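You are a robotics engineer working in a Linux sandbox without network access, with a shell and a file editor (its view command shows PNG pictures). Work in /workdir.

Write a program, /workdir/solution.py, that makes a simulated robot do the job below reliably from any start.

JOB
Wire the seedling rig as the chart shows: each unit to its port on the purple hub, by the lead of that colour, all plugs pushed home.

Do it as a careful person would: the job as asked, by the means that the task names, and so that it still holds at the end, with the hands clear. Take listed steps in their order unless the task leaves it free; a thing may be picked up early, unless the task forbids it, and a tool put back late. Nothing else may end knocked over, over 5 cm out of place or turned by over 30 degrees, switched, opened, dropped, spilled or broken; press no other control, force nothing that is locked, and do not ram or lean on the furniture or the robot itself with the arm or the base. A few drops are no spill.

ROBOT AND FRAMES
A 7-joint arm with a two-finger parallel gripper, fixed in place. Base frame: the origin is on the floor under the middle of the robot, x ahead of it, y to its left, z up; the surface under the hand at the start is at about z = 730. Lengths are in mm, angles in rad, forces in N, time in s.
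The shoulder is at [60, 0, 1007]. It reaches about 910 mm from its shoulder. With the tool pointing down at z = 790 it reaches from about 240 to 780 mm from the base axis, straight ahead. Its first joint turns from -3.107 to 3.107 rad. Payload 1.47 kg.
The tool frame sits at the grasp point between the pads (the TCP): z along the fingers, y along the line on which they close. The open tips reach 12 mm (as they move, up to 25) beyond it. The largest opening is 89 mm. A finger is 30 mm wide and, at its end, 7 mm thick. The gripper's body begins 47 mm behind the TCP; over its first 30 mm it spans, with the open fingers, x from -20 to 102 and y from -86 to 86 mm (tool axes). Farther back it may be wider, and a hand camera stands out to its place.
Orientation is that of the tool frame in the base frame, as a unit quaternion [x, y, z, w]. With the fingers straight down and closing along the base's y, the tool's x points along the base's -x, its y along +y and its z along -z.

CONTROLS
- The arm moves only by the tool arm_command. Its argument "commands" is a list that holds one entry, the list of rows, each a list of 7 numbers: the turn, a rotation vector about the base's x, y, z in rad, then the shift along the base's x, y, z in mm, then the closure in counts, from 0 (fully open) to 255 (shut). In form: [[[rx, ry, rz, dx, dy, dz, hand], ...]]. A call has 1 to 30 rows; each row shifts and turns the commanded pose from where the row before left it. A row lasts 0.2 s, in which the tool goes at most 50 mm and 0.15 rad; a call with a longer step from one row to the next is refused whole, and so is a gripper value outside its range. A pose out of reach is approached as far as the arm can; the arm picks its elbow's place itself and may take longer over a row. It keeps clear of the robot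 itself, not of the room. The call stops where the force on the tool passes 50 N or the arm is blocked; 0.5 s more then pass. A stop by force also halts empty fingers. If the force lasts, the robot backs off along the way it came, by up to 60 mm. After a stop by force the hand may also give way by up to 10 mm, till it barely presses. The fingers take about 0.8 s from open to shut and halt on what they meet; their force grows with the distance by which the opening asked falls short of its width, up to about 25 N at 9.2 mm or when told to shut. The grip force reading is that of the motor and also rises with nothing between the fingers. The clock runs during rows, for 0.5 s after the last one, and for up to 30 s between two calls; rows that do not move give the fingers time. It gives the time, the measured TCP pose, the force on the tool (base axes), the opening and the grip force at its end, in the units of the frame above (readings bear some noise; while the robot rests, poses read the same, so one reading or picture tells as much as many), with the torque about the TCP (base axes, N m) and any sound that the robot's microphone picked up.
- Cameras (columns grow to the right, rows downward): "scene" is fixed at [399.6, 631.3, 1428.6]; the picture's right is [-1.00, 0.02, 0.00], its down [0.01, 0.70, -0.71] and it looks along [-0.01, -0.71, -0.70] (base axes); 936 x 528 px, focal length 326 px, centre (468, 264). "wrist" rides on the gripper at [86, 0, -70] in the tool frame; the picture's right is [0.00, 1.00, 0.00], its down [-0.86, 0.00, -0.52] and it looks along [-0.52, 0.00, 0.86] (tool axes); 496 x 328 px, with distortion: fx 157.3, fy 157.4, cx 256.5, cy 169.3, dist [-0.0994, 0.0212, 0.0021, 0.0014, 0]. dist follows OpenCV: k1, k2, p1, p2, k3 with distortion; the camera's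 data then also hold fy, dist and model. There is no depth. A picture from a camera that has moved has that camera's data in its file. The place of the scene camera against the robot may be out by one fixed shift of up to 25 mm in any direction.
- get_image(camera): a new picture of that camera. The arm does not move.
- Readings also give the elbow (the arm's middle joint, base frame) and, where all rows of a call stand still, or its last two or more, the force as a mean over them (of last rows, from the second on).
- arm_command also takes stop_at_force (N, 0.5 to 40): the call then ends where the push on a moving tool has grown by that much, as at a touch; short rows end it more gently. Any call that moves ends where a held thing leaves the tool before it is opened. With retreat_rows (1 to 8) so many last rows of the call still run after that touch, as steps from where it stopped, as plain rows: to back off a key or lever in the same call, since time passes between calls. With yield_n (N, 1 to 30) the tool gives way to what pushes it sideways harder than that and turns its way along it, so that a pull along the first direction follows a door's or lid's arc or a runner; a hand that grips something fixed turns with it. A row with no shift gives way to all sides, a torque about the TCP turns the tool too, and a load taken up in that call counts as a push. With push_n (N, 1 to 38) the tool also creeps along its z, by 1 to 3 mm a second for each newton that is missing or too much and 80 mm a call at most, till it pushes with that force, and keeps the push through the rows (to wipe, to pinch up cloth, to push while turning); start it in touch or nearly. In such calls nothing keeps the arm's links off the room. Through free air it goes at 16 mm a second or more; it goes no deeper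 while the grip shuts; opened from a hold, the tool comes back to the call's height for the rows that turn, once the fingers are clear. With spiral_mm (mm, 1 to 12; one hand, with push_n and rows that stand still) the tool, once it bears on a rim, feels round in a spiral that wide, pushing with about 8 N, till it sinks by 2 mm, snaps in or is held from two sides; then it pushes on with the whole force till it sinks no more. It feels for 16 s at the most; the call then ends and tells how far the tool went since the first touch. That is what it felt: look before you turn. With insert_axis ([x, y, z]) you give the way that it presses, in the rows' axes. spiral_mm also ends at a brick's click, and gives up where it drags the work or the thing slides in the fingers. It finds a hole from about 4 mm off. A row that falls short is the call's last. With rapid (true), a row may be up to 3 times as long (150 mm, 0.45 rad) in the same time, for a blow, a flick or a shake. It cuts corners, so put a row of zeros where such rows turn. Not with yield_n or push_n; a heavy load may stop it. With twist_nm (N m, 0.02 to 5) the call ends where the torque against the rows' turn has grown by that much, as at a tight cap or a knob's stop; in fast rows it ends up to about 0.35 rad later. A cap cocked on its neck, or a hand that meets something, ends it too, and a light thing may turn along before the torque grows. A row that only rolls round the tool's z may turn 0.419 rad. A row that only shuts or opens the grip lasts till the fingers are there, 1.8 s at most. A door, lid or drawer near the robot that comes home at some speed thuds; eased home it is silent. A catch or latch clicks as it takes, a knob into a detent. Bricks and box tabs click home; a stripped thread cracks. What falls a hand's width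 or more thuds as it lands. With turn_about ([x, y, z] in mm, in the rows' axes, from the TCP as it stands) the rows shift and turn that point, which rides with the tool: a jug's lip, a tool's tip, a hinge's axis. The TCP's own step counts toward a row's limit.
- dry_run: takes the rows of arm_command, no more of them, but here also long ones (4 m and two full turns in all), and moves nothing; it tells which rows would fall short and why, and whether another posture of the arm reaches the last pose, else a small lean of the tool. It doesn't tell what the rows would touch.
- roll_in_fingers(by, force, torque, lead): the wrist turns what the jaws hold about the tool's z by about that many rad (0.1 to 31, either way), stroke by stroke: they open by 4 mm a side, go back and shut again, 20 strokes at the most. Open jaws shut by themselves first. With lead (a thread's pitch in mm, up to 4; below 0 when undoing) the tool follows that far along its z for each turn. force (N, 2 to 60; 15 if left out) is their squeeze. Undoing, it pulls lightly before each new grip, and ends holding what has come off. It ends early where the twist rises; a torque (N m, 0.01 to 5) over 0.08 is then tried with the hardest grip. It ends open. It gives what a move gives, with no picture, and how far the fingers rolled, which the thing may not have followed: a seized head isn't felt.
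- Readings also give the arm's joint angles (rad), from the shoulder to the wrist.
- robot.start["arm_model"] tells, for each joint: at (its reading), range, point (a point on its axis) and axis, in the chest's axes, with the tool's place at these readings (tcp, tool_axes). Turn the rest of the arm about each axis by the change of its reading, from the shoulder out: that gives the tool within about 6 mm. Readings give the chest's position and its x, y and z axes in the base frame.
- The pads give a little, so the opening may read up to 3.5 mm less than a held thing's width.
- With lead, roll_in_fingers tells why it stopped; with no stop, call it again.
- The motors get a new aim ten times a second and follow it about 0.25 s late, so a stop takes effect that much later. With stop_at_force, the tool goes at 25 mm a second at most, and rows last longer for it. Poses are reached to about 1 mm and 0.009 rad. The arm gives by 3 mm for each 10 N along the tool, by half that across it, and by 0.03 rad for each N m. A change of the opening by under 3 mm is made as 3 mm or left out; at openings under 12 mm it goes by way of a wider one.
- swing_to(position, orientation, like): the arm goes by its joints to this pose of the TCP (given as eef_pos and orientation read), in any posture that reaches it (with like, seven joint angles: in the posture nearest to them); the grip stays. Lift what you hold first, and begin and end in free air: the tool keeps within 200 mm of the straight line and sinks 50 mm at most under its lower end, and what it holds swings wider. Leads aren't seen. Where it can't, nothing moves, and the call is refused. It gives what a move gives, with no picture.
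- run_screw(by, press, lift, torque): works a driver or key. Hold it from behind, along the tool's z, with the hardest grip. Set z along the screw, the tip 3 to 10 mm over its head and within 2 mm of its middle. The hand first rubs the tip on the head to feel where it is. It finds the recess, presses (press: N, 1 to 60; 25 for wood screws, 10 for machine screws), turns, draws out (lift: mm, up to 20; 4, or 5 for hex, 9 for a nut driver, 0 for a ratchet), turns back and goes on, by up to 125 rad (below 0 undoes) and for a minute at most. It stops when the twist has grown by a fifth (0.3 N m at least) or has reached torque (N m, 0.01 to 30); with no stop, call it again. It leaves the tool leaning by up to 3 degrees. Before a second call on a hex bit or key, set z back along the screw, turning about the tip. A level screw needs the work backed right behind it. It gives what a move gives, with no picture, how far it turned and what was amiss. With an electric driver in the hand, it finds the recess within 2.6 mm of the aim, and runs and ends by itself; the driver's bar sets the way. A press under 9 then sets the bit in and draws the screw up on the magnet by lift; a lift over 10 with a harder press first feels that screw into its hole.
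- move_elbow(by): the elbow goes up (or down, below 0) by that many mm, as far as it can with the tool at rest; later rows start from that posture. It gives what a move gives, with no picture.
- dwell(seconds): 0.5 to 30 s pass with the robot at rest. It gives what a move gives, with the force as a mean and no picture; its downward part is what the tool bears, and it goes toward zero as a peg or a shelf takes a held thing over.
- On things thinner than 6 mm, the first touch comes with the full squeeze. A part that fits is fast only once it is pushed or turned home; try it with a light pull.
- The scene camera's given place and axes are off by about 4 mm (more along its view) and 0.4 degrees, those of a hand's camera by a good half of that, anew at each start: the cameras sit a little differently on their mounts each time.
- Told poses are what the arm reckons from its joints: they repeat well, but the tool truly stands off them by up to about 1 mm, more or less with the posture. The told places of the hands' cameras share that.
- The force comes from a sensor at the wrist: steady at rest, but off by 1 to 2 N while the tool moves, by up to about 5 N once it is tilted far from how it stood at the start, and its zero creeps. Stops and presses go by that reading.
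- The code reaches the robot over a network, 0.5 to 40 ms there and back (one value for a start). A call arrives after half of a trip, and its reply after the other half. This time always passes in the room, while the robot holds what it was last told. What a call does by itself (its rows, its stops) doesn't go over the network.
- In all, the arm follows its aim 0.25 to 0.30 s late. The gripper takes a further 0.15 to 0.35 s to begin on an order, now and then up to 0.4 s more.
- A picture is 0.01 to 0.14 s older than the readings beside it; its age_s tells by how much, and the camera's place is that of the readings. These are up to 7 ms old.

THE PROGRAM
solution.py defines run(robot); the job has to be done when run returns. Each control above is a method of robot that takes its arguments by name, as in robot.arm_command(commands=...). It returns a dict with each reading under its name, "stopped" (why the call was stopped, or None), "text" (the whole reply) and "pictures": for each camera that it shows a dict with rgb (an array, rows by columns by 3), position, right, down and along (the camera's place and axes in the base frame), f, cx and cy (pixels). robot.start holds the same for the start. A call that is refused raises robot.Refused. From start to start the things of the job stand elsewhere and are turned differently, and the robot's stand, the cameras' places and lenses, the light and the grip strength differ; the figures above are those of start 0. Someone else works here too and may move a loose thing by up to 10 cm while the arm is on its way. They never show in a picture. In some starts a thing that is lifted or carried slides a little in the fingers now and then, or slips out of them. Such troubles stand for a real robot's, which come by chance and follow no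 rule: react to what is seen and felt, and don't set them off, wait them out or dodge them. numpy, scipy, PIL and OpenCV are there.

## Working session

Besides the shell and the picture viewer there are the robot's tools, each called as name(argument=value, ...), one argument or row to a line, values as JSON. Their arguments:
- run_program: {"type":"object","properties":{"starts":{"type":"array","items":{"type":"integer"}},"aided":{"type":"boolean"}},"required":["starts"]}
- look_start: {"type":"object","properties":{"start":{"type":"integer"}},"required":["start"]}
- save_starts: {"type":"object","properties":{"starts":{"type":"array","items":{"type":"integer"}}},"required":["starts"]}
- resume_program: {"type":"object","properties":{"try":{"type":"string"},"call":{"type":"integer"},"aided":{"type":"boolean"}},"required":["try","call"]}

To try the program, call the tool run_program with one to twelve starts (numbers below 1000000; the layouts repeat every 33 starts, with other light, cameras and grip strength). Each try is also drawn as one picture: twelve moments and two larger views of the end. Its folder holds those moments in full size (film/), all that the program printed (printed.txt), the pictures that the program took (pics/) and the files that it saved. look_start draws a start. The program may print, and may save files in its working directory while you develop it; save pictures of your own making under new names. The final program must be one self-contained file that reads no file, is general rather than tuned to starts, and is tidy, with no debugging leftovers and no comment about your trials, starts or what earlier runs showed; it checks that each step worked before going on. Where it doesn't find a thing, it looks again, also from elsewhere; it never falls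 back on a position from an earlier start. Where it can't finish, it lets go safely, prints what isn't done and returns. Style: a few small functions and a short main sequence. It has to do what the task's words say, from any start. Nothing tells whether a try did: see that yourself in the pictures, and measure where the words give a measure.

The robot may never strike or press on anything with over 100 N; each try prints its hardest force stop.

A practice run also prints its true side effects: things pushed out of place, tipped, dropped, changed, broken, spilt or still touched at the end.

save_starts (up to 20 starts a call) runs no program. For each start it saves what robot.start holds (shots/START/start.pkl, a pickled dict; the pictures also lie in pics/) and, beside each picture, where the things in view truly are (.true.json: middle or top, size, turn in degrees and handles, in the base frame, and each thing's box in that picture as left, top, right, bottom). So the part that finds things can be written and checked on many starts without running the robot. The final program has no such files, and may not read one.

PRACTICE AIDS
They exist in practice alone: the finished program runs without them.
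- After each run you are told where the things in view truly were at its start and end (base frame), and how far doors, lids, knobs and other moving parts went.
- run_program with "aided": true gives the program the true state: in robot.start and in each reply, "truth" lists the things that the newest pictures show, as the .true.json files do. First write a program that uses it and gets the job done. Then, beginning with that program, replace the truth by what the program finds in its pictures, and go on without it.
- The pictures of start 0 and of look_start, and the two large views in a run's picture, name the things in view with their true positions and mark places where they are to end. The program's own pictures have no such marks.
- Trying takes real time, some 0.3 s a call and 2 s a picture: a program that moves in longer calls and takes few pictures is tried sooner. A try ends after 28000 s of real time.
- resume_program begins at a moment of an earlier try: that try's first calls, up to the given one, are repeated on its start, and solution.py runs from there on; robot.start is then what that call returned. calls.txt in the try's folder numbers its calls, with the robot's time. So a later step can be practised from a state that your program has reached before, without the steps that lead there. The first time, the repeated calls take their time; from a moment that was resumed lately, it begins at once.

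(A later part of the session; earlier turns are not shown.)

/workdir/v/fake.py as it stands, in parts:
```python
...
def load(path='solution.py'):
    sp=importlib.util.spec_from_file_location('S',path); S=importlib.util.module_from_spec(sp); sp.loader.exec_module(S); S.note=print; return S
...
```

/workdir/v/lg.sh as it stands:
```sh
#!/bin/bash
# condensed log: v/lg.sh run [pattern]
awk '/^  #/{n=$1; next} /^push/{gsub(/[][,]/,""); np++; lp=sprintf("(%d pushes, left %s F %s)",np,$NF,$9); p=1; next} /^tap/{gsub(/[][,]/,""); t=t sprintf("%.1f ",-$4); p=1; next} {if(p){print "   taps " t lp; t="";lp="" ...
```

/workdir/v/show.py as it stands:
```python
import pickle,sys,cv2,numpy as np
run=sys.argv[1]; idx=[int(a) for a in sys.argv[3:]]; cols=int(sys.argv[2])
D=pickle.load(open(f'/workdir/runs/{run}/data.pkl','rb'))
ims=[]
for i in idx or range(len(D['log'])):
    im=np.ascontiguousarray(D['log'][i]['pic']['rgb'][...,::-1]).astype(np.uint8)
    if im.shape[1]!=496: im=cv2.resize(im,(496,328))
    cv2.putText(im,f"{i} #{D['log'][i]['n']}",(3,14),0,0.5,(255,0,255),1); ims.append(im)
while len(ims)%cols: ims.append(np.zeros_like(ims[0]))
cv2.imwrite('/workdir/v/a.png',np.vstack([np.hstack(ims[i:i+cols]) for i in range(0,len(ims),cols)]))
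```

```bash
cd /workdir && v/lg.sh 012_start0 'mess\|touch\|set down\|close look\|search\|deck\|(1 pushes' | sed 's/ tip \[.*//; s/ planned ([^)]*)//' | cut -c1-130
```

```text
#14 calib 5 45 [-2.5541, -2.6444, -0.0267, -0.0023, -0.0055, -0.0002, -0.0038, 2.3195, 2.1145, -1.2303] [0.08 0.2 ]
#22 PLAN red C (40.9,279.2,6 h-3.13 s0.98) lean 0.0 to (-130.0,300.0,6 h1.57 s1.00)
#35 caged look (-133.0,300.0,6 h1.99 s0.79) true(-134.1,301.3,6.0 h2.04 tilt89) 15.6
#43 hover true(5.5,16.7,70.0 h-1.59 tilt3)
   taps -1.1 
   taps 0.7 -0.3 3.0 (13 pushes, left 3.9 F 13.9)
#67 EVENT #67 snap 
#78 PLAN red SOIL (100.8,273.3,6 h1.94 s0.98) lean 0.0 to (-130.0,290.0,6 h1.57 s1.00)
#92 caged look (-133.4,290.4,6 h2.03 s0.72) true(-137.1,295.3,6.0 h2.10 tilt91) 15.6
#102 hover true(88.2,171.8,65.0 h2.76 tilt13)
   taps -5.4 
   taps -0.2 -0.2 -0.3 -0.4 -2.9 -3.1 -3.1 -3.1 -3.1 -3.1 -3.2 -3.4 -3.4 -3.2 -3.4 -3.5 -3.8 -3.6 -0.2 -1.1 -1.5 -1.2 -1.1 -2.0 -2
#158 EVENT #158  stopped in row 2: the held thing left the tool; the commanded pose is now the measured one
   taps -1.0 6.1 (12 pushes, left -5.5 F -0.2)
#175 press 0.0 [0.0, 0.1, -0.0]
   taps (11 pushes, left -5.4 F 0.1)
#189 press 0.0 [-0.0, 0.0, 0.0]
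   taps (14 pushes, left -6.8 F -0.1)
#209 press 0.0 [-0.0, -0.0, 0.0]
   taps (16 pushes, left -5.3 F 0.7)
#225 TROUBLE red the plug did not snap in
#242 TROUBLE red no loose plug was found
#245 DRAW OUT red C 1.0
#254 EVENT #254 pop 
#258 hover true(0.5,28.6,73.0 h-1.60 tilt0)
   taps -0.5 
   taps 1.2 0.5 0.1 0.1 2.9 (17 pushes, left 4.0 F 13.9)
#288 EVENT #288 snap 
#299 PLAN red SOIL (-57.1,235.7,6 h2.68 s0.94) lean 0.0 to (-130.0,260.0,6 h1.57 s1.00)
#305 TROUBLE red something lies under the fingers
#312 PLAN red SOIL (-58.9,237.0,6 h2.68 s0.98) lean 0.0 to (-130.0,260.0,6 h1.57 s1.00)
#318 TROUBLE red something lies under the fingers
#325 PLAN red SOIL (-58.7,237.1,6 h2.68 s0.98) lean 0.0 to (-130.0,260.0,6 h1.57 s1.00)
#334 TROUBLE red something lies under the fingers
#337 DRAW OUT red C -1.0
#346 EVENT #346 pop 
#350 hover true(-0.5,29.6,73.0 h-1.59 tilt1)
   taps 0.6 
   taps 2.1 (15 pushes, left 4.5 F 15.6)
#372 EVENT #372 snap 
#383 PLAN red SOIL (-146.0,-243.3,6 h-2.08 s0.97) lean 0.35 to (-130.0,-90.0,6 h-1.57 s1.00)
#396 caged look (-131.9,-87.8,6 h-1.94 s0.67) true(-136.2,-93.7,6.0 h1.12 tilt90) 14.9
#401 TROUBLE red something lies under the fingers
#409 PLAN red SOIL (-137.0,-91.8,6 h-2.25 s0.98) lean 0.35 to (-130.0,-10.0,6 h-1.57 s1.00)
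#425 caged look (-131.5,-8.5,6 h-1.96 s0.70) true(-134.4,-12.7,6.0 h-2.20 tilt91) 15.1
#429 TROUBLE red the fingers did not shut on the plug alone
#434 OVERVIEW red 44
#438 PLAN yellow A (-116.8,-184.4,6 h2.87 s0.97) lean 0.0 to (-130.0,-240.0,6 h-1.57 s1.00)
#451 caged look (-131.5,-237.4,6 h-1.84 s0.91) true(-131.9,-238.7,6.0 h-1.85 tilt90) 15.6
#461 hover true(-1.7,104.6,74.0 h2.69 tilt2)
   taps 2.0 
   taps 0.7 -0.3 -0.2 2.6 (13 pushes, left 4.4 F 13.0)
#486 EVENT #486 snap 
#495 PLAN yellow LIGHT (-106.0,-73.0,6 h-1.77 s0.95) lean 0.35 to (-130.0,-140.0,6 h-1.57 s1.00)
#508 caged look (-128.1,-126.8,6 h1.79 s0.55) true(-129.1,-129.7,6.0 h-1.64 tilt90) 14.9
#519 hover true(90.3,102.9,85.0 h2.34 tilt0)
   taps 5.3 
   taps 4.9 (16 pushes, left 1.2 F 23.6)
#552 press 0.0 [-0.0, 0.0, 0.0]
   taps (12 pushes, left -6.0 F 0.2)
#570 press 0.0 [0.1, -0.3, -0.0]
   taps (14 pushes, left -5.9 F 0.1)
#589 press 0.0 [-0.0, 0.0, 0.0]
   taps (16 pushes, left -6.1 F -0.1)
#605 TROUBLE yellow the plug did not snap in
#612 PLAN yellow LIGHT (41.6,47.1,18 h-1.88 s0.83) lean -0.35 to (-130.0,60.0,6 h-1.90 s1.00)
#616 TROUBLE yellow the plug doesn't lie where it did
#640 TROUBLE yellow no loose plug was found
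#643 DRAW OUT yellow A 1.0
#649 EVENT #649 pop 
#653 hover true(1.3,116.6,71.0 h2.69 tilt2)
   taps -2.3 
   taps -0.0 -0.1 0.2 -0.0 1.2 (16 pushes, left 4.0 F 16.0)
#684 EVENT #684 snap 
#693 PLAN yellow LIGHT (-99.7,323.3,6 h1.29 s0.95) lean 1.05 to None
#706 hover true(88.3,102.8,69.0 h-1.32 tilt13)
   taps -0.7 
   taps -0.0 -0.0 -0.1 0.1 -0.0 -0.0 -0.2 0.1 -0.0 0.1 0.1 -0.0 0.1 -0.0 -0.0 -0.0 -0.0 -0.2 0.5 -0.0 -0.0 0.8 (34 pushes, left -5
#794 press 0.0 [0.0, -0.0, -0.0]
   taps (12 pushes, left -7.0 F -0.1)
#809 press 0.0 [0.0, -0.0, -0.0]
   taps (14 pushes, left -6.5 F -0.1)
#828 press 0.0 [-0.1, 0.2, -0.1]
   taps (16 pushes, left -5.4 F 0.1)
#844 TROUBLE yellow the plug did not snap in
#868 TROUBLE yellow no loose plug was found
#871 DRAW OUT yellow A -1.0
#877 EVENT #877 pop 
#881 hover true(-1.7,117.6,73.0 h2.73 tilt1)
   taps 0.5 
   taps 2.1 (15 pushes, left 3.9 F 14.2)
#903 EVENT #903 snap 
#914 PLAN yellow LIGHT (-126.8,-96.0,6 h-0.57 s0.94) lean 0.0 to (-130.0,240.0,6 h1.57 s1.00)
#931 caged look (-130.4,230.6,6 h1.41 s0.96) true(-131.0,231.3,6.0 h1.42 tilt89) 15.6
#941 hover true(87.3,101.8,83.0 h1.96 tilt3)
   taps 6.2 
   taps 5.1 (18 pushes, left 2.0 F 23.8)
#976 press 12.0 [0.1, -0.0, 0.1]
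   taps (19 pushes, left 0.8 F 19.7)
#995 EVENT #995 snap 
#1003 EVENT #1003 pop 
#1005 OVERVIEW yellow 88
#1007 PLAN green B (-139.6,400.2,6 h2.92 s0.96) lean 1.05 to None
#1019 hover true(-4.6,61.6,71.0 h2.29 tilt1)
   taps -0.7 
   taps 1.5 (15 pushes, left 3.8 F 14.6)
#1038 EVENT #1038 snap 
#1049 PLAN green TANK (-165.5,276.9,6 h2.12 s0.96) lean 0.0 to (-110.0,280.0,6 h1.57 s1.00)
#1063 caged look (-110.0,280.7,6 h1.67 s0.95) true(-110.1,282.4,6.0 h1.66 tilt90) 15.6
#1070 hover true(87.6,-41.2,71.0 h-2.96 tilt4)
   taps -0.2 
   taps 0.9 (15 pushes, left 3.8 F 14.2)
#1090 EVENT #1090 snap 
#1099 OVERVIEW green 97
#1101 PLAN white P1 (-89.5,-379.2,6 h2.99 s0.94) lean 1.05 to None
#1115 hover true(4.7,-70.3,71.0 h-2.35 tilt3)
   taps 1.5 
   taps 0.1 1.0 (12 pushes, left 4.1 F 14.8)
#1136 EVENT #1136 snap 
#1147 PLAN white FAN (-88.3,-289.8,6 h-2.10 s0.95) lean 0.0 to (-130.0,-300.0,6 h-1.57 s1.00)
#1161 caged look (-130.4,-303.8,6 h-1.83 s0.70)  15.6
#1171 hover true(94.0,-186.1,71.0 h0.77 tilt2)
   taps 1.2 
   taps 1.1 (12 pushes, left 4.3 F 14.6)
#1188 EVENT #1188 snap 
#1197 OVERVIEW white 106
#1199 PLAN blue D (-104.1,-440.0,6 h-3.12 s0.96) lean 1.05 to None
#1210 hover true(4.6,-28.3,71.0 h-2.55 tilt1)
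   taps -0.5 
   taps 3.0 (16 pushes, left 1.4 F 15.4)
#1233 EVENT #1233 snap 
#1244 PLAN blue AIR (-51.7,-276.7,6 h-2.07 s0.96) lean 0.0 to (-130.0,-270.0,6 h-1.57 s1.00)
#1259 caged look (-131.5,-268.9,6 h-1.98 s0.69) true(-135.8,-274.7,6.0 h-2.07 tilt90) 15.6
#1269 hover true(89.5,31.9,66.0 h-3.03 tilt14)
   taps -3.9 
   taps -0.2 -0.3 -0.2 -0.5 -0.3 -0.3 -0.4 -0.4 -0.4 -0.4 -0.5 -0.4 -0.3 -0.3 -0.4 -0.4 -0.3 -0.5 -0.3 -0.4 -0.3 -0.5 -0.3 -0.2 -0
#1337 TROUBLE blue the pin did not find the hole
#1344 PLAN blue AIR (-131.7,-270.9,6 h-1.88 s0.91) lean 0.35 to (-130.0,-170.0,6 h-1.57 s1.00)
#1357 caged look (-131.9,-165.2,6 h-1.86 s0.89) true(-132.1,-166.7,6.0 h-1.85 tilt89) 14.9
#1365 hover true(89.5,29.9,71.0 h2.10 tilt2)
   taps 0.0 
   taps 3.0 (14 pushes, left 3.9 F 14.1)
#1385 EVENT #1385 snap 
#1394 OVERVIEW blue 120
#1398 TROUBLE black the plug is out of the hand's reach
#1403 OVERVIEW black 123
#1411 PLAN red SOIL (-140.0,-9.7,6 h-2.51 s0.98) lean 0.35 to (-130.0,-90.0,6 h-1.57 s1.00)
#1425 caged look (-132.6,-91.8,6 h-1.83 s0.92) true(-132.2,-93.7,6.0 h-1.81 tilt90) 14.9
#1431 EVENT #1431 pop 
#1433 hover true(90.2,173.9,69.0 h-1.71 tilt15)
   taps -2.6 
   taps 0.2 0.4 0.4 0.5 0.8 2.2 (41 pushes, left -5.2 F 12.5)
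#1503 press 0.0 [-0.0, 0.0, 0.0]
   taps (12 pushes, left -5.5 F 0.4)
#1521 press 0.0 [0.0, 0.0, 0.0]
   taps (14 pushes, left -5.8 F 0.4)
#1538 press 0.0 [0.0, -0.1, 0.1]
   taps (16 pushes, left -5.2 F 0.4)
#1554 TROUBLE red the plug did not snap in
#1575 TROUBLE red no loose plug was found
#1578 DRAW OUT red C 1.0
#1587 EVENT #1587 pop 
#1591 hover true(-1.5,28.6,71.0 h-1.74 tilt0)
   taps -1.5 
   taps 1.1 (15 pushes, left 4.0 F 14.6)
#1613 EVENT #1613 snap 
#1624 PLAN red SOIL (-122.7,228.4,6 h0.57 s0.95) lean 0.0 to (-130.0,290.0,6 h1.57 s1.00)
#1637 caged look (-128.9,278.0,6 h1.35 s0.91) true(-130.1,277.3,8.0 h-1.17 tilt73) 15.6
#1647 hover true(84.1,176.8,86.0 h0.44 tilt19)
   taps 5.9 
   taps 5.9 (18 pushes, left 3.5 F 20.2)
#1680 press 0.0 [0.0, -0.0, 0.0]
   taps (12 pushes, left -5.5 F 0.2)
#1697 press 0.0 [-0.0, 0.0, 0.0]
   taps (14 pushes, left -5.4 F 0.1)
#1716 press 0.0 [0.0, -0.1, -0.2]
   taps (16 pushes, left -5.4 F -0.4)
#1732 TROUBLE red the plug did not snap in
#1754 TROUBLE red no loose plug was found
#1757 DRAW OUT red C -1.0
#1766 EVENT #1766 pop 
#1770 hover true(0.5,29.6,69.0 h-1.73 tilt6)
   taps -4.2 
   taps 0.2 0.1 0.2 -0.1 -0.0 -0.0 -0.0 -0.0 0.2 0.1 0.3 0.2 1.0 (16 pushes, left 6.7 F 20.4)
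#1827 press 7.2 [0.1, 0.1, 0.2]
   taps (11 pushes, left 7.7 F 15.4)
#1838 EVENT #1838 snap 
#1850 PLAN red SOIL (-119.8,-192.5,6 h2.79 s0.95) lean 0.35 to (-130.0,130.0,6 h1.57 s1.00)
#1863 caged look (-129.6,119.9,6 h1.35 s0.92) true(-130.7,118.3,7.0 h1.33 tilt83) 14.9
#1871 hover true(94.2,174.9,86.0 h-2.67 tilt2)
   taps 6.0 
   taps 5.8 (17 pushes, left 2.1 F 20.8)
#1905 press 0.0 [-0.0, -0.0, -0.0]
   taps (12 pushes, left -6.1 F 0.4)
#1922 press 0.0 [0.0, -0.0, -0.0]
   taps (14 pushes, left -6.1 F 0.4)
#1942 press 0.0 [-0.0, 0.0, 0.0]
   taps (16 pushes, left -6.0 F -0.2)
#1958 TROUBLE red the plug did not snap in
#1979 TROUBLE red no loose plug was found
#1982 DRAW OUT red C 1.0
#1988 EVENT #1988 pop 
#1992 hover true(-0.5,28.6,72.0 h-1.78 tilt1)
   taps -0.2 
   taps 2.1 (16 pushes, left 3.9 F 15.0)
#2015 EVENT #2015 snap 
#2024 PLAN red SOIL (-118.4,234.6,6 h1.35 s0.93) lean 1.05 to None
#2039 hover true(93.2,172.9,74.0 h-0.66 tilt2)
   taps 1.0 
   taps 0.1 2.9 (15 pushes, left 3.6 F 15.7)
#2063 EVENT #2063 snap 
#2072 OVERVIEW red 170
#2076 PLAN black P2 (23.3,464.7,6 h-2.64 s0.93) lean 0.35 to (-160.0,-170.0,6 h0.80 s1.00)
#2090 caged look (-166.4,-174.1,6 h0.98 s0.90) true(-166.0,-174.7,6.0 h0.94 tilt90) 14.9
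#2101 hover true(3.8,-114.3,73.0 h-1.41 tilt1)
   taps 3.9 
   taps 0.7 1.2 (9 pushes, left 4.8 F 13.3)
#2119 EVENT #2119 snap 
#2132 PLAN black PUMP (-160.2,78.6,6 h2.01 s0.92) lean 0.35 to (-130.0,130.0,6 h1.57 s1.00)
#2147 caged look (-127.0,132.2,6 h1.59 s0.81) true(-128.7,131.3,6.0 h1.64 tilt90) 15.6
#2156 hover true(92.8,-114.1,71.0 h-2.37 tilt1)
   taps 0.8 
   taps 1.4 (11 pushes, left 4.3 F 13.9)
#2174 EVENT #2174 snap 
#2183 OVERVIEW black 182
```

```bash
cd /workdir && for r in 012_start1 012_start7; do echo == $r; v/lg.sh $r 'mess\|touch\|set down\|close look\|search\|deck\|(1 pushes\|snap $\|press 0.0\|left -[5-7]' | sed 's/ tip \[.*//; s/ planned ([^)]*)//; s/ s1.00//' | awk '/^   taps/{sub(/^   taps/,""); printf " |%s", substr($0,1,70); next} {printf "\n%s", substr($0,1,120)}'; done
```

```text
== 012_start1

#13 calib 5 49 [0.8669, 3.1897, -0.0539, 0.0193, -0.0006, -0.0012, -0.0036, 0.8339, 0.3169, -3.2625] [0.1 0.3]
#21 PLAN red C (-131.1,171.0,6 h2.94 s0.97) lean 0.0 to (-130.0,70.0,6 h-1.20)
#35 caged look (-131.9,76.7,6 h1.55 s0.73) true(-132.9,65.1,7.1 h-1.64 tilt85) 15.6
#42 hover true(-2.1,16.0,67.1 h2.70 tilt8) | -4.4  | 0.2 -0.0 0.2 -0.1 -0.1 -0.0 0.4 0.1 0.1 0.1 0.2 0.3 0.1 -0.0 1.2 (18 
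#106 PLAN red SOIL (-144.2,85.9,6 h2.25 s0.97) lean 0.0 to (-130.0,150.0,6 h1.57)
#121 caged look (-130.4,148.9,6 h1.59 s0.97) true(-131.3,149.9,6.1 h1.60 tilt90) 15.6
#130 hover true(87.3,174.3,72.1 h3.00 tilt2) | -0.0  | 1.0 (21 pushes, left 3.2 F 17.4)
#166 OVERVIEW red 18
#170 PLAN yellow A (-114.4,-130.5,6 h2.55 s0.98) lean 0.0 to (-130.0,-70.0,6 h1.90)
#186 caged look (-132.3,-70.7,6 h2.33 s0.72) true(-136.6,-68.6,6.1 h2.39 tilt90) 15.6
#196 hover true(-6.2,103.7,68.1 h2.46 tilt9) | -3.7  | -0.0 0.1 -0.0 0.1 -0.0 0.1 -0.0 -0.0 -0.0 -0.0 -0.0 -0.1 -0.1 -0.1 -0
#262 TROUBLE yellow the pin did not find the hole
#268 PLAN yellow A (-137.3,-67.5,6 h2.07 s0.98) lean 1.05 to None
#280 hover true(-5.5,105.8,75.1 h-2.45 tilt5) | 2.4  | 1.4 (20 pushes, left 3.4 F 16.7)
#317 PLAN yellow LIGHT (-129.1,-74.2,6 h-2.38 s0.98) lean 0.0 to (-130.0,-130.0,6 h-1.57)
#331 caged look (-129.3,-121.4,6 h1.18 s0.73) true(-134.6,-132.9,6.1 h-2.08 tilt90) 15.6
#336 TROUBLE yellow something lies under the fingers
#343 PLAN yellow LIGHT (-132.7,-128.4,6 h-2.12 s0.98) lean 0.0 to (-130.0,-40.0,6 h-1.57)
#356 caged look (-130.0,-31.4,6 h1.18 s0.73) true(-135.2,-41.7,6.1 h-2.06 tilt90) 15.6
#365 hover true(94.9,105.7,70.1 h2.86 tilt13) | -2.7 
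#521 TROUBLE yellow the plug did not snap in
#542 TROUBLE yellow no loose plug was found
#545 DRAW OUT yellow A 1.0
#552 EVENT #552 pop 
#556 hover true(1.6,117.1,73.1 h-2.50 tilt0) | 0.3  | 1.1 (18 pushes, left 3.8 F 14.1)
#590 PLAN yellow LIGHT (-109.9,303.2,6 h0.70 s0.98) lean 1.05 to None
#602 hover true(86.4,104.3,70.1 h-0.94 tilt4) | 0.1  | 3.5 (22 pushes, left 1.3 F 19.8)
#640 OVERVIEW yellow 49
#644 PLAN green B (-146.7,262.9,6 h-2.92 s0.96) lean 0.0 to (-130.0,320.0,6 h1.20)
#660 caged look (-133.4,315.9,6 h-1.52 s0.66) true(-136.6,329.5,6.1 h1.81 tilt90) 15.6
#664 TROUBLE green the fingers did not shut on the plug alone
#672 PLAN green B (-137.6,326.6,6 h1.94 s0.97) lean 0.0 to (-130.0,110.0,6 h-1.57)
#686 caged look (-128.9,117.2,6 h-1.24 s0.87) true(-127.8,113.9,6.1 h-1.26 tilt90) 15.6
#696 hover true(5.0,61.3,72.1 h-1.71 tilt3) | -0.9  | 2.2 (16 pushes, left 3.7 F 14.9)
#730 PLAN green TANK (-98.5,245.1,6 h1.59 s0.97) lean 0.0 to (-140.0,260.0,6 h1.90)
#743 caged look (-139.6,263.4,6 h1.68 s0.98) true(-140.3,263.8,6.1 h1.71 tilt90) 15.6
#753 hover true(86.2,-41.4,73.1 h3.04 tilt2) | 1.3  | 0.2 -0.2 -0.1 0.1 0.9 (19 pushes, left 3.3 F 15.5)
#796 OVERVIEW green 64
#800 PLAN white P1 (-104.8,-222.3,6 h2.99 s0.95) lean 0.0 to (-130.0,-310.0,6 h-1.57)
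#816 caged look (-129.6,-311.8,6 h-1.73 s0.67)  15.6
#826 hover  | 2.1  | 0.9 (17 pushes, left 3.1 F 20.3)
#856 press 7.5 [-0.1, 0.1, 1.5] | (12 pushes, left 5.1 F 17.4)
#877 EVENT #877 pop 
#892 TROUBLE white no loose plug was found
#895 DRAW OUT white P1 -1.0
#903 TROUBLE white the fingers did not shut on the plug alone
#922 TROUBLE white no loose plug was found
#925 DRAW OUT white P1 1.0
#931 TROUBLE white the fingers did not shut on the plug alone
#950 TROUBLE white no loose plug was found
#953 DRAW OUT white P1 -1.0
#958 TROUBLE white the fingers did not shut on the plug alone
#977 TROUBLE white no loose plug was found
#982 OVERVIEW white 102
#986 PLAN blue D (-90.5,-470.4,6 h-2.66 s0.96) lean 0.0 to (-130.0,-370.0,6 h1.20)
#1000 caged look (-129.6,-372.6,6 h0.91 s0.90) true(-129.4,-371.9,6.1 h0.92 tilt90) 15.6
#1010 hover true(-4.3,-27.1,70.1 h2.46 tilt3) | -1.0  | 1.6 (16 pushes, left 3.7 F 14.0)
#1044 PLAN blue AIR (-70.1,-322.1,6 h-1.85 s0.96) lean 0.0 to (-130.0,-270.0,6 h-1.57)
#1060 caged look (-133.0,-275.6,6 h-1.57 s0.96) true(-131.4,-277.9,6.1 h1.57 tilt90) 15.6
#1068 hover true(93.4,30.7,68.1 h2.02 tilt5) | -3.4 
#1221 TROUBLE blue the plug did not snap in
#1238 TROUBLE blue no loose plug was found
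#1241 DRAW OUT blue D 1.0
#1249 EVENT #1249 pop 
#1253 hover true(1.3,-14.4,72.1 h2.41 tilt4) | -0.6  | 0.5 -0.0 0.1 -0.0 2.3 (20 pushes, left 6.2 F 20.4)
#1298 press 7.5 [0.0, -0.2, 0.0] | (13 pushes, left 7.7 F 18.5)
#1323 PLAN blue AIR (-151.5,185.4,6 h-2.05 s0.95) lean 0.0 to (-130.0,130.0,6 h1.57)
#1338 caged look (-131.1,122.1,6 h1.46 s0.96) true(-131.3,123.1,8.1 h-1.69 tilt78) 15.6
#1346 hover true(86.3,30.7,79.1 h-0.84 tilt8) | 6.0  | 3.6 (19 pushes, left 5.5 F 20.6)
#1376 TROUBLE blue the hand is not where it was sent
#1391 TROUBLE blue the camera can't get there
#1406 TROUBLE blue the camera can't get there
#1409 DRAW OUT blue D -1.0
#1414 TROUBLE blue the arm found no way there
#1429 TROUBLE blue the camera can't get there
#1444 Traceback (most recent call last):
#1444   File "solution.py", line 1052, in run
#1444     _run(spy)
#1444     ~~~~^^^^^
#1444   File "solution.py", line 1003, in run
#1444     look_at(arm, (20, 0), 280, (0, .3, -.3)); note("OVERVIEW", colour, len(LOG) - 1)  # DEV
#1444     ~~~~~~~^^^^^^^^^^^^^^^^^^^^^^^^^^^^^^^^^
#1444   File "solution.py", line 383, in look_at
#1444     raise Trouble("the camera can't get there")
#1444 <run_path>.Trouble: the camera can't get there
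#1444 == 012_start7

#15 calib 5 45 [0.3033, -0.3943, -0.0069, 0.0215, 0.0003, 0.0058, -0.0085, 0.4838, 0.664, -0.5467] [0.08 0.22]
#21 PLAN red C (-123.5,271.2,6 h-2.73 s0.97) lean 1.05 to None
#35 hover true(-4.1,17.5,71.0 h2.13 tilt1) | 0.1  | 1.9 (14 pushes, left 3.9 F 14.9)
#64 PLAN red SOIL (-107.9,205.0,6 h2.31 s0.97) lean 0.0 to (-130.0,270.0,6 h1.57)
#77 caged look (-130.0,270.4,6 h1.71 s0.96) true(-131.1,271.8,7.0 h1.79 tilt85) 15.7
#87 hover true(86.3,174.8,71.0 h-2.95 tilt5) | 0.7  | 2.8 (17 pushes, left 4.4 F 17.9)
#118 OVERVIEW red 16
#122 PLAN yellow A (2.7,-302.0,6 h3.03 s0.98) lean 0.0 to (-130.0,-140.0,6 h0.80)
#136 caged look (-132.6,-140.3,6 h1.16 s0.74) true(-132.0,-137.6,7.0 h0.96 tilt80) 15.7
#143 hover true(-5.2,105.2,71.0 h1.48 tilt8) | -0.2  | 0.3 2.3 (18 pushes, left 2.8 F 22.1)
#178 press 7.7 [-0.4, -0.2, 2.0] | (10 pushes, left 7.6 F 17.1)
#200 PLAN yellow LIGHT (-8.2,-168.1,18 h-1.54 s0.91) lean 0.0 to (-130.0,-150.0,6 h-1.57)
#208 TROUBLE yellow something lies under the fingers
#215 TROUBLE yellow the plug is out of the hand's reach
#218 DRAW OUT yellow A 1.0
#224 EVENT #224 pop 
#228 hover true(2.0,116.5,72.0 h1.44 tilt2) | -1.3  | 0.1 -0.0 0.1 -0.0 1.4 (15 pushes, left 4.0 F 14.8)
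#267 PLAN yellow LIGHT (-158.9,335.0,6 h2.10 s0.97) lean 1.05 to None
#279 hover true(88.2,102.0,72.0 h-0.81 tilt2) | 0.7  | 0.8 (16 pushes, left 3.8 F 15.2)
#311 OVERVIEW yellow 31
#315 PLAN green B (-5.1,377.0,6 h2.29 s0.97) lean 0.0 to (-130.0,240.0,6 h-1.57)
#322 TROUBLE green something lies under the fingers
#329 PLAN green B (-5.2,377.1,6 h2.29 s0.97) lean 0.0 to (-130.0,240.0,6 h-1.57)
#338 TROUBLE green something lies under the fingers
#345 PLAN green B (-4.9,376.8,6 h2.29 s0.97) lean 0.0 to (-130.0,240.0,6 h-1.57)
#354 TROUBLE green something lies under the fingers
#359 OVERVIEW green 41
#363 PLAN white P1 (-122.6,-299.9,6 h-2.51 s0.95) lean 0.0 to (-130.0,-370.0,6 h-1.57)
#379 caged look (-131.9,-372.3,6 h-1.96 s0.51)  15.7
#386 hover  | -3.9  | -0.3 -0.1 -0.1 0.3 -0.4 -0.4 0.6 -0.3 0.8 (13 pushes, left 4.4 F 19.2
#431 PLAN white FAN (-162.5,-250.3,6 h-2.23 s0.92) lean 0.0 to (-130.0,-300.0,6 h-1.57)
#445 caged look (-129.6,-303.4,6 h-2.00 s0.51)  15.7
#452 hover  | 0.1  | 1.3 (14 pushes, left 4.7 F 14.6)
#482 OVERVIEW white 52
#486 PLAN blue D (-2.8,-462.8,6 h-2.44 s0.96) lean 0.0 to (-130.0,-240.0,6 h1.57)
#503 caged look (-131.9,-236.6,6 h2.01 s0.73) true(-135.9,-233.0,6.0 h2.04 tilt90) 15.7
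#511 hover true(-7.1,-27.8,67.0 h0.80 tilt12) | -4.0 
#653 TROUBLE blue the plug did not snap in
#660 PLAN blue D (-58.9,-261.7,6 h-1.48 s0.96) lean 0.0 to (-130.0,-350.0,6 h-1.90)
#676 caged look (-128.1,-347.4,6 h-1.84 s0.94) true(-127.9,-350.4,6.0 h-1.85 tilt90) 15.7
#683 hover true(4.9,-27.1,71.0 h3.12 tilt1) | -1.2  | 1.5 (15 pushes, left 3.5 F 14.3)
#728 TROUBLE blue no loose plug was found
#731 DRAW OUT blue D 1.0
#738 TROUBLE blue something is in the way of the hand
#757 TROUBLE blue no loose plug was found
#760 DRAW OUT blue D -1.0
#766 TROUBLE blue something is in the way of the hand
#785 TROUBLE blue no loose plug was found
#788 DRAW OUT blue D 1.0
#793 TROUBLE blue something is in the way of the hand
#798 OVERVIEW blue 87
#802 PLAN black P2 (-88.3,428.5,6 h-2.99 s0.96) lean 0.0 to (-130.0,240.0,6 h-1.20)
#818 caged look (-131.1,244.5,6 h-1.00 s0.87) true(-129.8,242.1,6.0 h-1.03 tilt90) 15.7
#829 hover true(-3.9,-114.8,67.0 h2.39 tilt6) | -3.1  | 1.3 (12 pushes, left 4.1 F 14.9)
#858 PLAN black PUMP (-59.8,203.0,6 h1.59 s0.93) lean 0.0 to (-130.0,150.0,6 h1.57)
#866 TROUBLE black something lies under the fingers
#873 PLAN black PUMP (-59.8,202.9,6 h1.61 s0.94) lean 0.0 to (-130.0,150.0,6 h1.57)
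#882 TROUBLE black something lies under the fingers
#889 PLAN black PUMP (-59.8,202.9,6 h1.59 s0.94) lean 0.0 to (-130.0,150.0,6 h1.57)
#898 TROUBLE black something lies under the fingers
#901 DRAW OUT black P2 -1.0
#908 EVENT #908 pop 
#912 hover true(-1.8,-104.2,70.0 h2.35 tilt0) | -1.5  | 1.0 (13 pushes, left 4.7 F 15.2)
#943 PLAN black PUMP (-100.2,-330.8,6 h-1.94 s0.96) lean 0.0 to (-140.0,-340.0,6 h-1.90)
#959 caged look (-134.3,-329.8,6 h-2.22 s0.61) true(-141.3,-341.2,6.0 h0.96 tilt90) 15.7
#965 TROUBLE black the fingers did not shut on the plug alone
#970 PLAN black PUMP (-140.5,-340.2,6 h-2.16 s0.95) lean 1.05 to None
#982 hover true(95.8,-113.0,68.0 h0.68 tilt0) | -2.0  | 1.2 (15 pushes, left 3.9 F 16.0)
#1013 OVERVIEW black 110
#1017 PLAN green B (-5.0,376.5,6 h2.29 s0.96) lean 0.0 to (-130.0,240.0,6 h-1.57)
#1034 caged look (-132.3,249.8,6 h1.96 s0.60) true(-117.8,224.4,7.0 h-1.14 tilt85) 15.7
#1037 TROUBLE green something lies under the fingers
#1045 PLAN green B (-106.1,252.7,6 h-0.06 s0.89) lean 0.0 to (-130.0,190.0,6 h-1.90)
#1052 TROUBLE green something lies under the fingers
#1059 PLAN green B (-105.9,253.1,6 h-0.09 s0.89) lean 0.0 to (-130.0,190.0,6 h-1.90)
#1068 TROUBLE green something lies under the fingers
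#1073 OVERVIEW green 121
#1089 TROUBLE blue no loose plug was found
#1092 DRAW OUT blue D 1.0
#1096 TROUBLE blue something is in the way of the hand
#1115 TROUBLE blue no loose plug was found
#1118 DRAW OUT blue D -1.0
#1125 TROUBLE blue something is in the way of the hand
#1144 TROUBLE blue no loose plug was found
#1147 DRAW OUT blue D 1.0
#1152 TROUBLE blue something is in the way of the hand
#1171 TROUBLE blue no loose plug was found
#1174 DRAW OUT blue D -1.0
#1179 TROUBLE blue something is in the way of the hand
#1184 OVERVIEW blue 154
```

```bash
cd /workdir && awk '/#866 /,/#878 /' runs/012_start1/log.txt | cut -c1-170; echo; awk '/#993 /,/#1004 /' runs/012_start0/log.txt | cut -c1-170; echo; awk '/#1372 /,/#1384 /' runs/012_start1/log.txt | cut -c1-230; grep OVERVIEW runs/012_start*/log.txt | awk '{printf "%s ", $3}'
```

```text
  #866 arm_c 1  t 1012.8 real 1252 [448.3, 404.4, 823.4] F [0.8, 0.9, 16.7] w 7.5 q [0.56, 1.18, 0.79, 0.81, 2.41, -1.35, -0.52]  
push [0.33, -66.63, 93.45, -2.29, -0.01] [0.9, 0.4, 16.9] left 6.2
  #867 arm_c 1  t 1013.5 real 1253 [448.0, 404.3, 822.3] F [0.7, 0.7, 17.2] w 7.5 q [0.56, 1.18, 0.79, 0.81, 2.41, -1.35, -0.52]  
push [0.05, -66.48, 92.35, -2.29, -0.01] [0.6, 0.3, 17.4] left 5.1
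  #868 arm_c 1  t 1014.3 real 1255 [448.5, 403.7, 820.7] F [0.1, -0.4, 17.8] w 7.5 q [0.56, 1.18, 0.79, 0.82, 2.41, -1.35, -0.52] snap 
EVENT #868 snap 
push [-0.02, -67.26, 90.75, -2.29, -0.01] [-0.6, -0.0, 18.0] left 3.5
  #869 arm_c 1  t 1015.0 real 1257 [448.4, 403.3, 820.7] F [1.4, 1.5, 7.5] w 7.5 q [0.56, 1.18, 0.79, 0.82, 2.41, -1.35, -0.52]  
  #870 arm_c 1  t 1015.7 real 1258 [448.2, 403.2, 820.9] F [2.0, 1.3, 2.8] w 7.5 q [0.56, 1.18, 0.79, 0.81, 2.41, -1.36, -0.53]  
  #871 arm_c 1  t 1016.5 real 1260 [448.2, 403.3, 820.9] F [2.1, -0.3, 2.4] w 7.5 q [0.56, 1.19, 0.79, 0.79, 2.41, -1.36, -0.53]  
  #872 arm_c 1  t 1017.2 real 1262 [448.2, 403.4, 820.9] F [2.7, -0.6, 2.5] w 7.5 q [0.57, 1.19, 0.79, 0.79, 2.4, -1.36, -0.53]  
  #873 arm_c 1  t 1018.3 real 1264 [447.3, 403.8, 820.2] F [1.41, -0.42, 0.52] w 24.4 q [0.56, 1.19, 0.79, 0.8, 2.41, -1.36, -0.53]  
  #874 arm_c 1  t 1019.0 real 1266 [447.3, 403.8, 820.3] F [0.63, -0.36, -0.22] w 24.4 q [0.56, 1.19, 0.79, 0.8, 2.41, -1.36, -0.53]  
  #875 arm_c 3  t 1020.3 real 1268 [447.9, 403.1, 855.6] F [0.5, -0.5, -1.9] w 24.4 q [0.58, 1.17, 0.81, 0.72, 2.41, -1.45, -0.55]  
  #876 arm_c 1  t 1021.0 real 1269 [447.1, 403.8, 887.9] F [0.3, -0.1, -1.0] w 24.4 q [0.64, 1.19, 0.83, 0.55, 2.39, -1.56, -0.6]  
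  #877 swing   t 1024.8 real 1275 [459.4, 141.7, 894.2] F [0.3, -0.1, -0.3] w 24.4 q [0.25, -0.16, 0.06, 2.5, 0.17, 0.64, -0.61] pop 
EVENT #877 pop 
  #878 pic wrist 70

  #993 arm_c 1  t 1227.1 real 1461 [544.7, 93.1, 820.6] F [-1.6, -0.7, 23.0] w 12.0 q [-0.01, 0.28, 0.2, 2.15, -0.08, 0.69, -2.29]  
push [91.01, 107.95, 90.63, 2.54, -0.01] [-1.3, -0.6, 23.0] left 3.3
  #994 arm_c 1  t 1227.8 real 1463 [543.8, 93.0, 818.1] F [-0.9, 0.6, 19.7] w 12.0 q [-0.01, 0.28, 0.2, 2.16, -0.08, 0.68, -2.29]  
push [90.11, 107.85, 88.13, 2.54, -0.01] [-0.6, 0.7, 19.7] left 0.8
  #995 arm_c 1  t 1228.6 real 1465 [542.1, 93.4, 811.8] F [1.2, 0.3, 12.5] w 12.0 q [-0.0, 0.29, 0.2, 2.17, -0.09, 0.67, -2.29] snap 
EVENT #995 snap 
push [88.41, 108.25, 81.83, 2.54, -0.01] [1.5, 0.4, 12.5] left -5.5
  #996 arm_c 1  t 1229.3 real 1467 [542.1, 93.4, 811.8] F [4.0, 0.9, 4.2] w 12.0 q [-0.01, 0.29, 0.2, 2.17, -0.08, 0.67, -2.29]  
  #997 arm_c 1  t 1230.1 real 1469 [542.0, 93.4, 811.8] F [3.1, 0.9, 2.6] w 12.0 q [-0.01, 0.29, 0.2, 2.16, -0.08, 0.68, -2.29]  
  #998 arm_c 1  t 1230.9 real 1470 [542.0, 93.4, 811.8] F [4.2, 0.9, 0.8] w 12.0 q [-0.01, 0.29, 0.2, 2.16, -0.08, 0.68, -2.29]  
  #999 arm_c 1  t 1231.7 real 1472 [542.1, 93.5, 811.8] F [2.5, 1.2, 1.7] w 12.0 q [-0.01, 0.3, 0.2, 2.16, -0.08, 0.68, -2.29]  
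  #1000 arm_c 1  t 1232.8 real 1474 [540.1, 93.5, 809.9] F [0.46, 0.06, 0.61] w 24.0 q [-0.01, 0.3, 0.2, 2.16, -0.08, 0.69, -2.29]  
  #1001 arm_c 1  t 1233.6 real 1475 [540.2, 93.5, 809.9] F [-0.33, -0.1, 0.08] w 24.0 q [-0.01, 0.3, 0.2, 2.16, -0.08, 0.69, -2.29]  
  #1002 arm_c 3  t 1234.7 real 1477 [540.6, 93.3, 845.4] F [0.0, -0.2, -0.6] w 24.0 q [-0.02, 0.23, 0.21, 2.14, -0.06, 0.78, -2.31]  
  #1003 arm_c 2  t 1235.9 real 1480 [541.6, 92.5, 889.4] F [-0.2, -0.4, 0.1] w 24.0 q [-0.02, 0.16, 0.22, 2.09, -0.04, 0.9, -2.32] pop 
EVENT #1003 pop 
  #1004 swing   t 1238.6 real 1482 [405.9, -35.8, 924.3] F [-0.3, -0.2, 0.0] w 24.0 q [-0.28, -0.51, 0.14, 2.69, 0.22, 0.78, -0.59]  

  #1372 arm_c 1  t 1587.8 real 2086 [418.7, 533.2, 803.0] F [4.6, 3.8, 5.1] w 12.0 q [1.49, 1.13, -0.85, 1.05, -2.62, -0.78, 0.55]  
  #1373 arm_c 1  t 1588.6 real 2087 [418.9, 533.3, 803.2] F [3.4, 2.7, 3.0] w 12.0 q [1.48, 1.14, -0.85, 1.03, -2.62, -0.79, 0.55]  
  #1374 arm_c 1  t 1589.3 real 2089 [418.9, 533.3, 803.2] F [3.8, 3.4, 1.3] w 12.0 q [1.48, 1.14, -0.85, 1.03, -2.62, -0.8, 0.54]  
  #1375 arm_c 1  t 1590.9 real 2092 [418.8, 533.2, 803.1] F [1.28, -0.09, 0.19] w 23.7 q [1.48, 1.14, -0.85, 1.03, -2.62, -0.8, 0.54]  
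  #1376 arm_c 4 {'stop_at_force': 12} t 1592.0 real 2095 [424.0, 533.8, 809.1] F [0.9, -0.1, -0.5] w 23.7 q [1.22, 1.34, -0.84, 0.47, -2.54, -1.15, 0.59]  
TROUBLE blue the hand is not where it was sent
  #1377 arm_c 1  t 1592.7 real 2096 [423.7, 533.9, 808.9] F [0.95, -0.15, -0.45] w 23.7 q [1.22, 1.34, -0.84, 0.47, -2.54, -1.15, 0.59]  
  #1378 arm_c 3  t 1593.8 real 2098 [420.7, 532.4, 818.1] F [0.8, -0.4, -0.5] w 23.7 q [1.27, 1.3, -0.9, 0.58, -2.48, -1.14, 0.55]  
  #1379 arm_c 3  t 1595.0 real 2100 [404.5, 525.6, 875.1] F [0.5, 0.1, -0.8] w 23.7 q [1.82, 1.02, -1.11, 1.38, -2.64, -0.61, 0.6]  
  #1380 arm_c 3  t 1596.3 real 2101 [389.1, 518.0, 875.1] F [0.7, -0.1, -0.8] w 23.7 q [2.21, 1.32, -1.39, 1.68, -2.61, -0.32, 0.88]  
  #1381 arm_c 3  t 1597.6 real 2102 [372.9, 511.3, 915.1] F [0.7, -0.2, -0.6] w 23.7 q [2.38, 1.84, -1.64, 1.76, -2.47, -0.36, 1.14]  
  #1382 arm_c 3  t 1599.3 real 2103 [364.5, 507.2, 936.5] F [0.8, -0.1, -0.8] w 23.7 q [2.38, 1.99, -1.59, 1.68, -3.0, -0.41, 1.81]  
  #1383 arm_c 2  t 1600.0 real 2103 [364.9, 507.1, 936.3] F [0.6, 0.1, -0.8] w 23.7 q [2.38, 2.0, -1.59, 1.68, -3.0, -0.41, 1.81]  
  #1384 arm_c 1  t 1600.8 real 2104 [364.9, 507.1, 936.3] F [0.7, 0.1, -0.8] w 23.7 q [2.38, 2.0, -1.59, 1.68, -3.0, -0.41, 1.81]  
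44 88 97 106 120 123 170 182 18 49 64 102 (20, 29 40 47 58 69 80 16 31 41 52 87 110 121 154 
```

```bash
cd /workdir && cat > v/ov.py <<'E'
import pickle,sys,cv2,numpy as np,re
rows=[]
for run in sys.argv[1:]:
    D=pickle.load(open(f'/workdir/runs/{run}/data.pkl','rb'))
    idx=[(l.split()[1],int(l.split()[2])) for l in open(f'/workdir/runs/{run}/log.txt') if l.startswith('OVERVIEW')][:6]
    ims=[]
    for c,i in idx:
        im=np.ascontiguousarray(D['log'][i]['pic']['rgb'][0:210,90:420,::-1]).astype(np.uint8)
        im=cv2.resize(im,(495,315),interpolation=cv2.INTER_CUBIC); cv2.putText(im,f'{run} {c}',(3,14),0,0.5,(255,0,255),1); ims.append(im)
    while len(ims)%3: ims.append(np.zeros_like(ims[0]))
    rows+=[np.hstack(ims[i:i+3]) for i in range(0,len(ims),3)]
cv2.imwrite('/workdir/v/a.png',np.vstack(rows))
E
python v/ov.py 012_start3 012_start7
```

```text
(no output)
```

View /workdir/v/a.png

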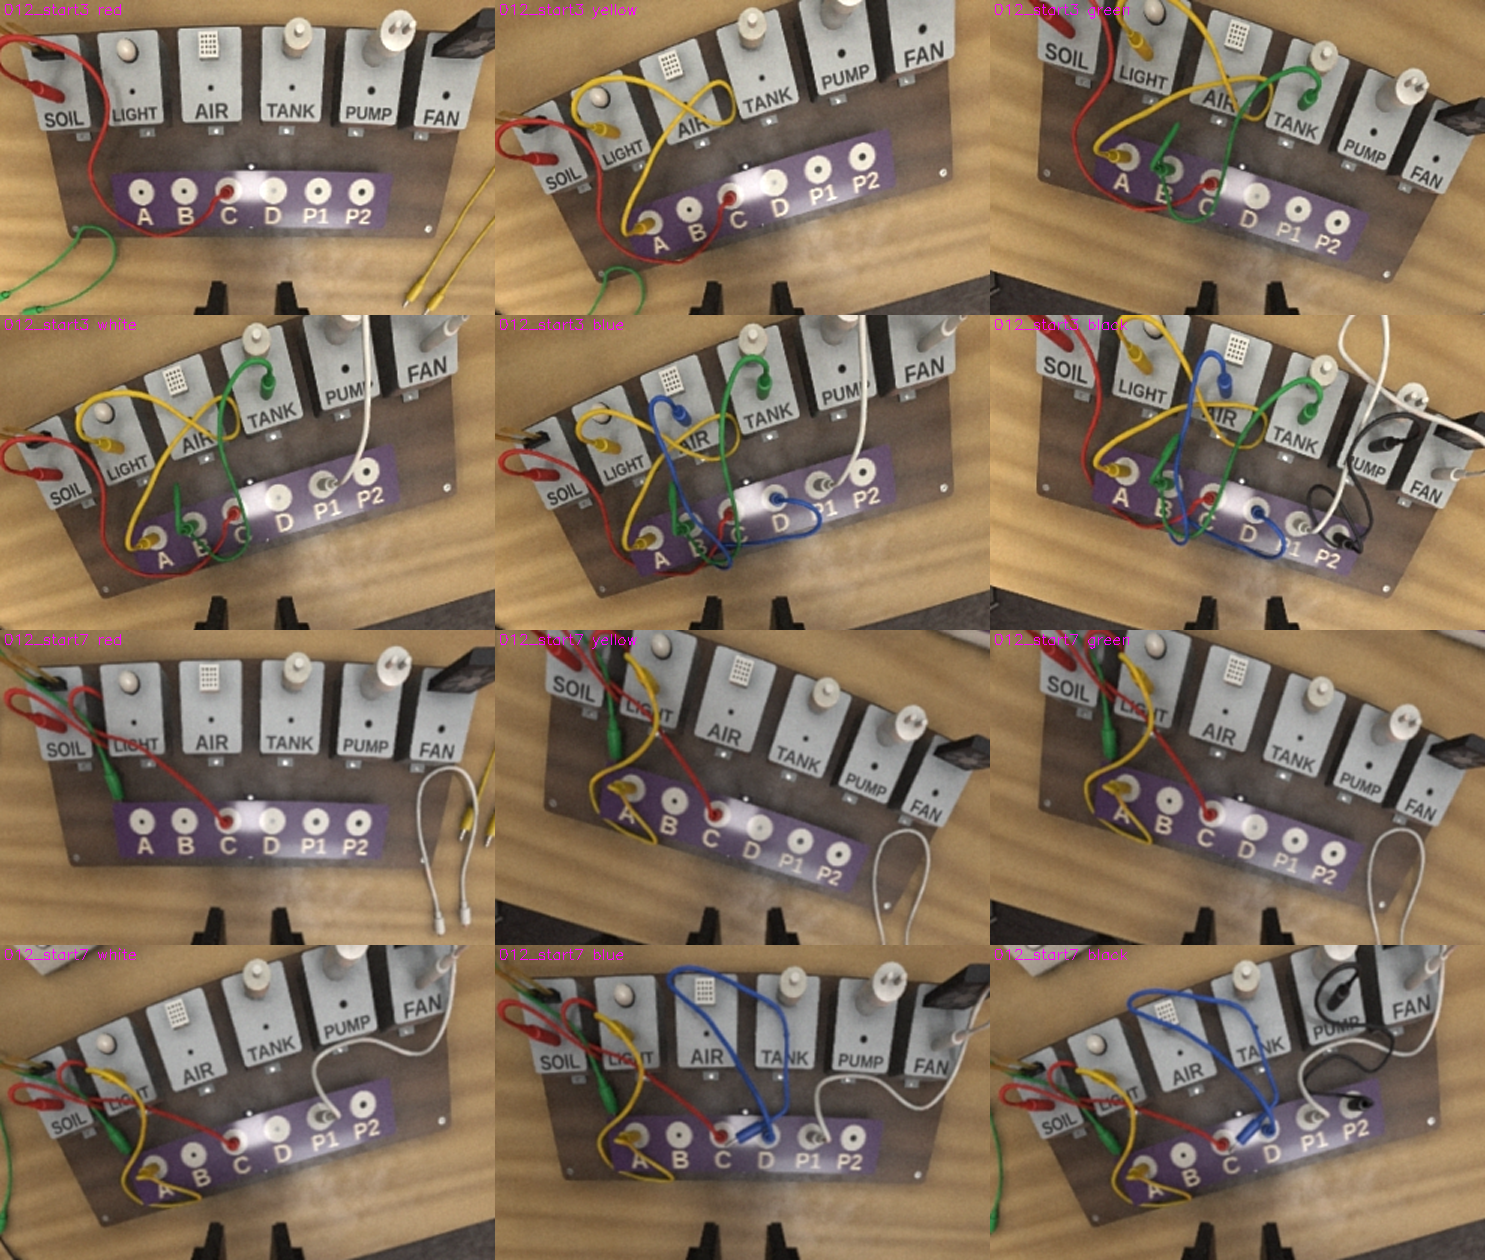

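```bash
cd /workdir && awk '/#676 /,/#712 /' runs/012_start7/log.txt | grep 'pic\|swing\|arm_c [0-9][0-9]\|arm_c [3-9]' | cut -c1-150; awk '/#816 /,/#880 /' runs/012_start1/log.txt | grep pic; grep -m12 pic runs/012_start7/log.txt | tr '\n' ' '
```

```text
  #676 pic wrist 61
  #678 arm_c 6 {'stop_at_force': 3} t 814.8 real 963 [583.2, -41.9, 755.8] F [-1.0, 0.5, -0.2] w 15.7 q [0.22, 0.61, 0.03, 2.1, -1.54, 1.03, 2.65]  st
  #681 arm_c 20  t 821.5 real 970 [452.9, 239.8, 893.5] F [-0.9, 0.6, -0.7] w 11.9 q [0.38, -0.0, -0.0, 2.35, 0.74, 0.78, 1.34]  
  #682 arm_c 3  t 822.7 real 971 [459.9, 239.3, 824.7] F [-0.7, 0.5, -0.7] w 11.9 q [0.37, 0.17, 0.02, 2.35, 0.9, 0.65, 1.15]  
  #683 pic wrist 62
  #687 arm_c 3  t 826.2 real 976 [459.7, 240.2, 823.5] F [-0.79, 0.5, -0.76] w 11.9 q [0.38, 0.17, 0.02, 2.35, 0.91, 0.64, 1.15]  
  #689 arm_c 12 {'stop_at_force': 3} t 829.5 real 979 [460.3, 240.1, 818.5] F [-0.7, 0.5, -0.1] w 11.9 q [0.37, 0.19, 0.02, 2.35, 0.92, 0.63, 1.13]  s
  #691 arm_c 8 {'stop_at_force': 3} t 832.2 real 983 [453.2, 239.5, 817.0] F [-0.9, 0.6, -0.9] w 11.9 q [0.38, 0.17, 0.03, 2.37, 0.93, 0.62, 1.13]  st
  #711 arm_c 3  t 848.3 real 999 [453.3, 220.4, 833.6] F [-1.0, 0.7, -0.7] w 23.4 q [0.35, 0.11, 0.0, 2.39, 0.88, 0.67, 1.15]  
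  #816 pic wrist 68
  #826 pic wrist 69
  #878 pic wrist 70
  #880 pic wrist 71
  #3 pic wrist 0   #5 pic wrist 1   #7 pic wrist 2   #9 pic wrist 3   #12 pic wrist 4   #15 pic wrist 5   #17 pic wrist 6   #19 pic wrist 7   #21 pic wrist 8   #25 pic wrist 9   #35 pic wrist 10   #62 pic wrist 11 
```

```bash
cd /workdir && awk '/#708 /,/#718 /' runs/012_start7/log.txt | grep -v '^push'| cut -c1-150; python v/show.py 012_start7 3 6 11 16 60 62 63; cp v/a.png v/b.png; python v/show.py 012_start1 3 68 69 70; python -c "
import cv2,numpy as np
cv2.imwrite('v/a.png',np.vstack([cv2.imread('v/b.png'),cv2.imread('v/a.png')]))"
```

```text
  #708 arm_c 1  t 845.2 real 995 [453.3, 238.1, 804.1] F [1.8, 1.6, 0.5] w 11.9 q [0.37, 0.2, 0.04, 2.38, 0.98, 0.59, 1.08]  
  #709 arm_c 1  t 846.0 real 996 [453.4, 238.1, 804.1] F [1.3, 1.2, 1.7] w 11.9 q [0.37, 0.2, 0.04, 2.37, 0.97, 0.59, 1.08]  
  #710 arm_c 1  t 847.2 real 997 [451.8, 238.7, 803.7] F [0.2, 0.95, -0.22] w 23.4 q [0.37, 0.2, 0.04, 2.37, 0.97, 0.6, 1.09]  
  #711 arm_c 3  t 848.3 real 999 [453.3, 220.4, 833.6] F [-1.0, 0.7, -0.7] w 23.4 q [0.35, 0.11, 0.0, 2.39, 0.88, 0.67, 1.15]  
  #712 arm_c 2  t 849.3 real 999 [452.6, 219.3, 893.2] F [-1.0, 0.8, -0.6] w 23.4 q [0.34, -0.03, -0.01, 2.37, 0.74, 0.8, 1.3]  
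  #713 swing   t 852.0 real 1001 [624.4, -1.4, 895.0] F [-0.5, 0.8, -1.1] w 23.4 q [0.09, 0.27, -0.12, 1.98, 0.15, 0.72, -0.41]  
  #714 pic wrist 63
search blue [-2.0, -362.0] []
  #715 swing   t 854.2 real 1002 [513.8, 28.6, 894.6] F [-0.6, 0.5, -0.9] w 23.4 q [0.15, -0.07, -0.1, 2.41, 0.07, 0.61, -0.29]  
  #716 pic wrist 64
search blue [-59.0, -262.0] []
  #717 swing   t 856.4 real 1004 [116.6, 379.9, 894.3] F [-0.8, 0.9, -1.0] w 23.4 q [1.38, -0.29, 0.09, 2.61, -0.17, 0.67, 0.81]  
  #718 pic wrist 65
```

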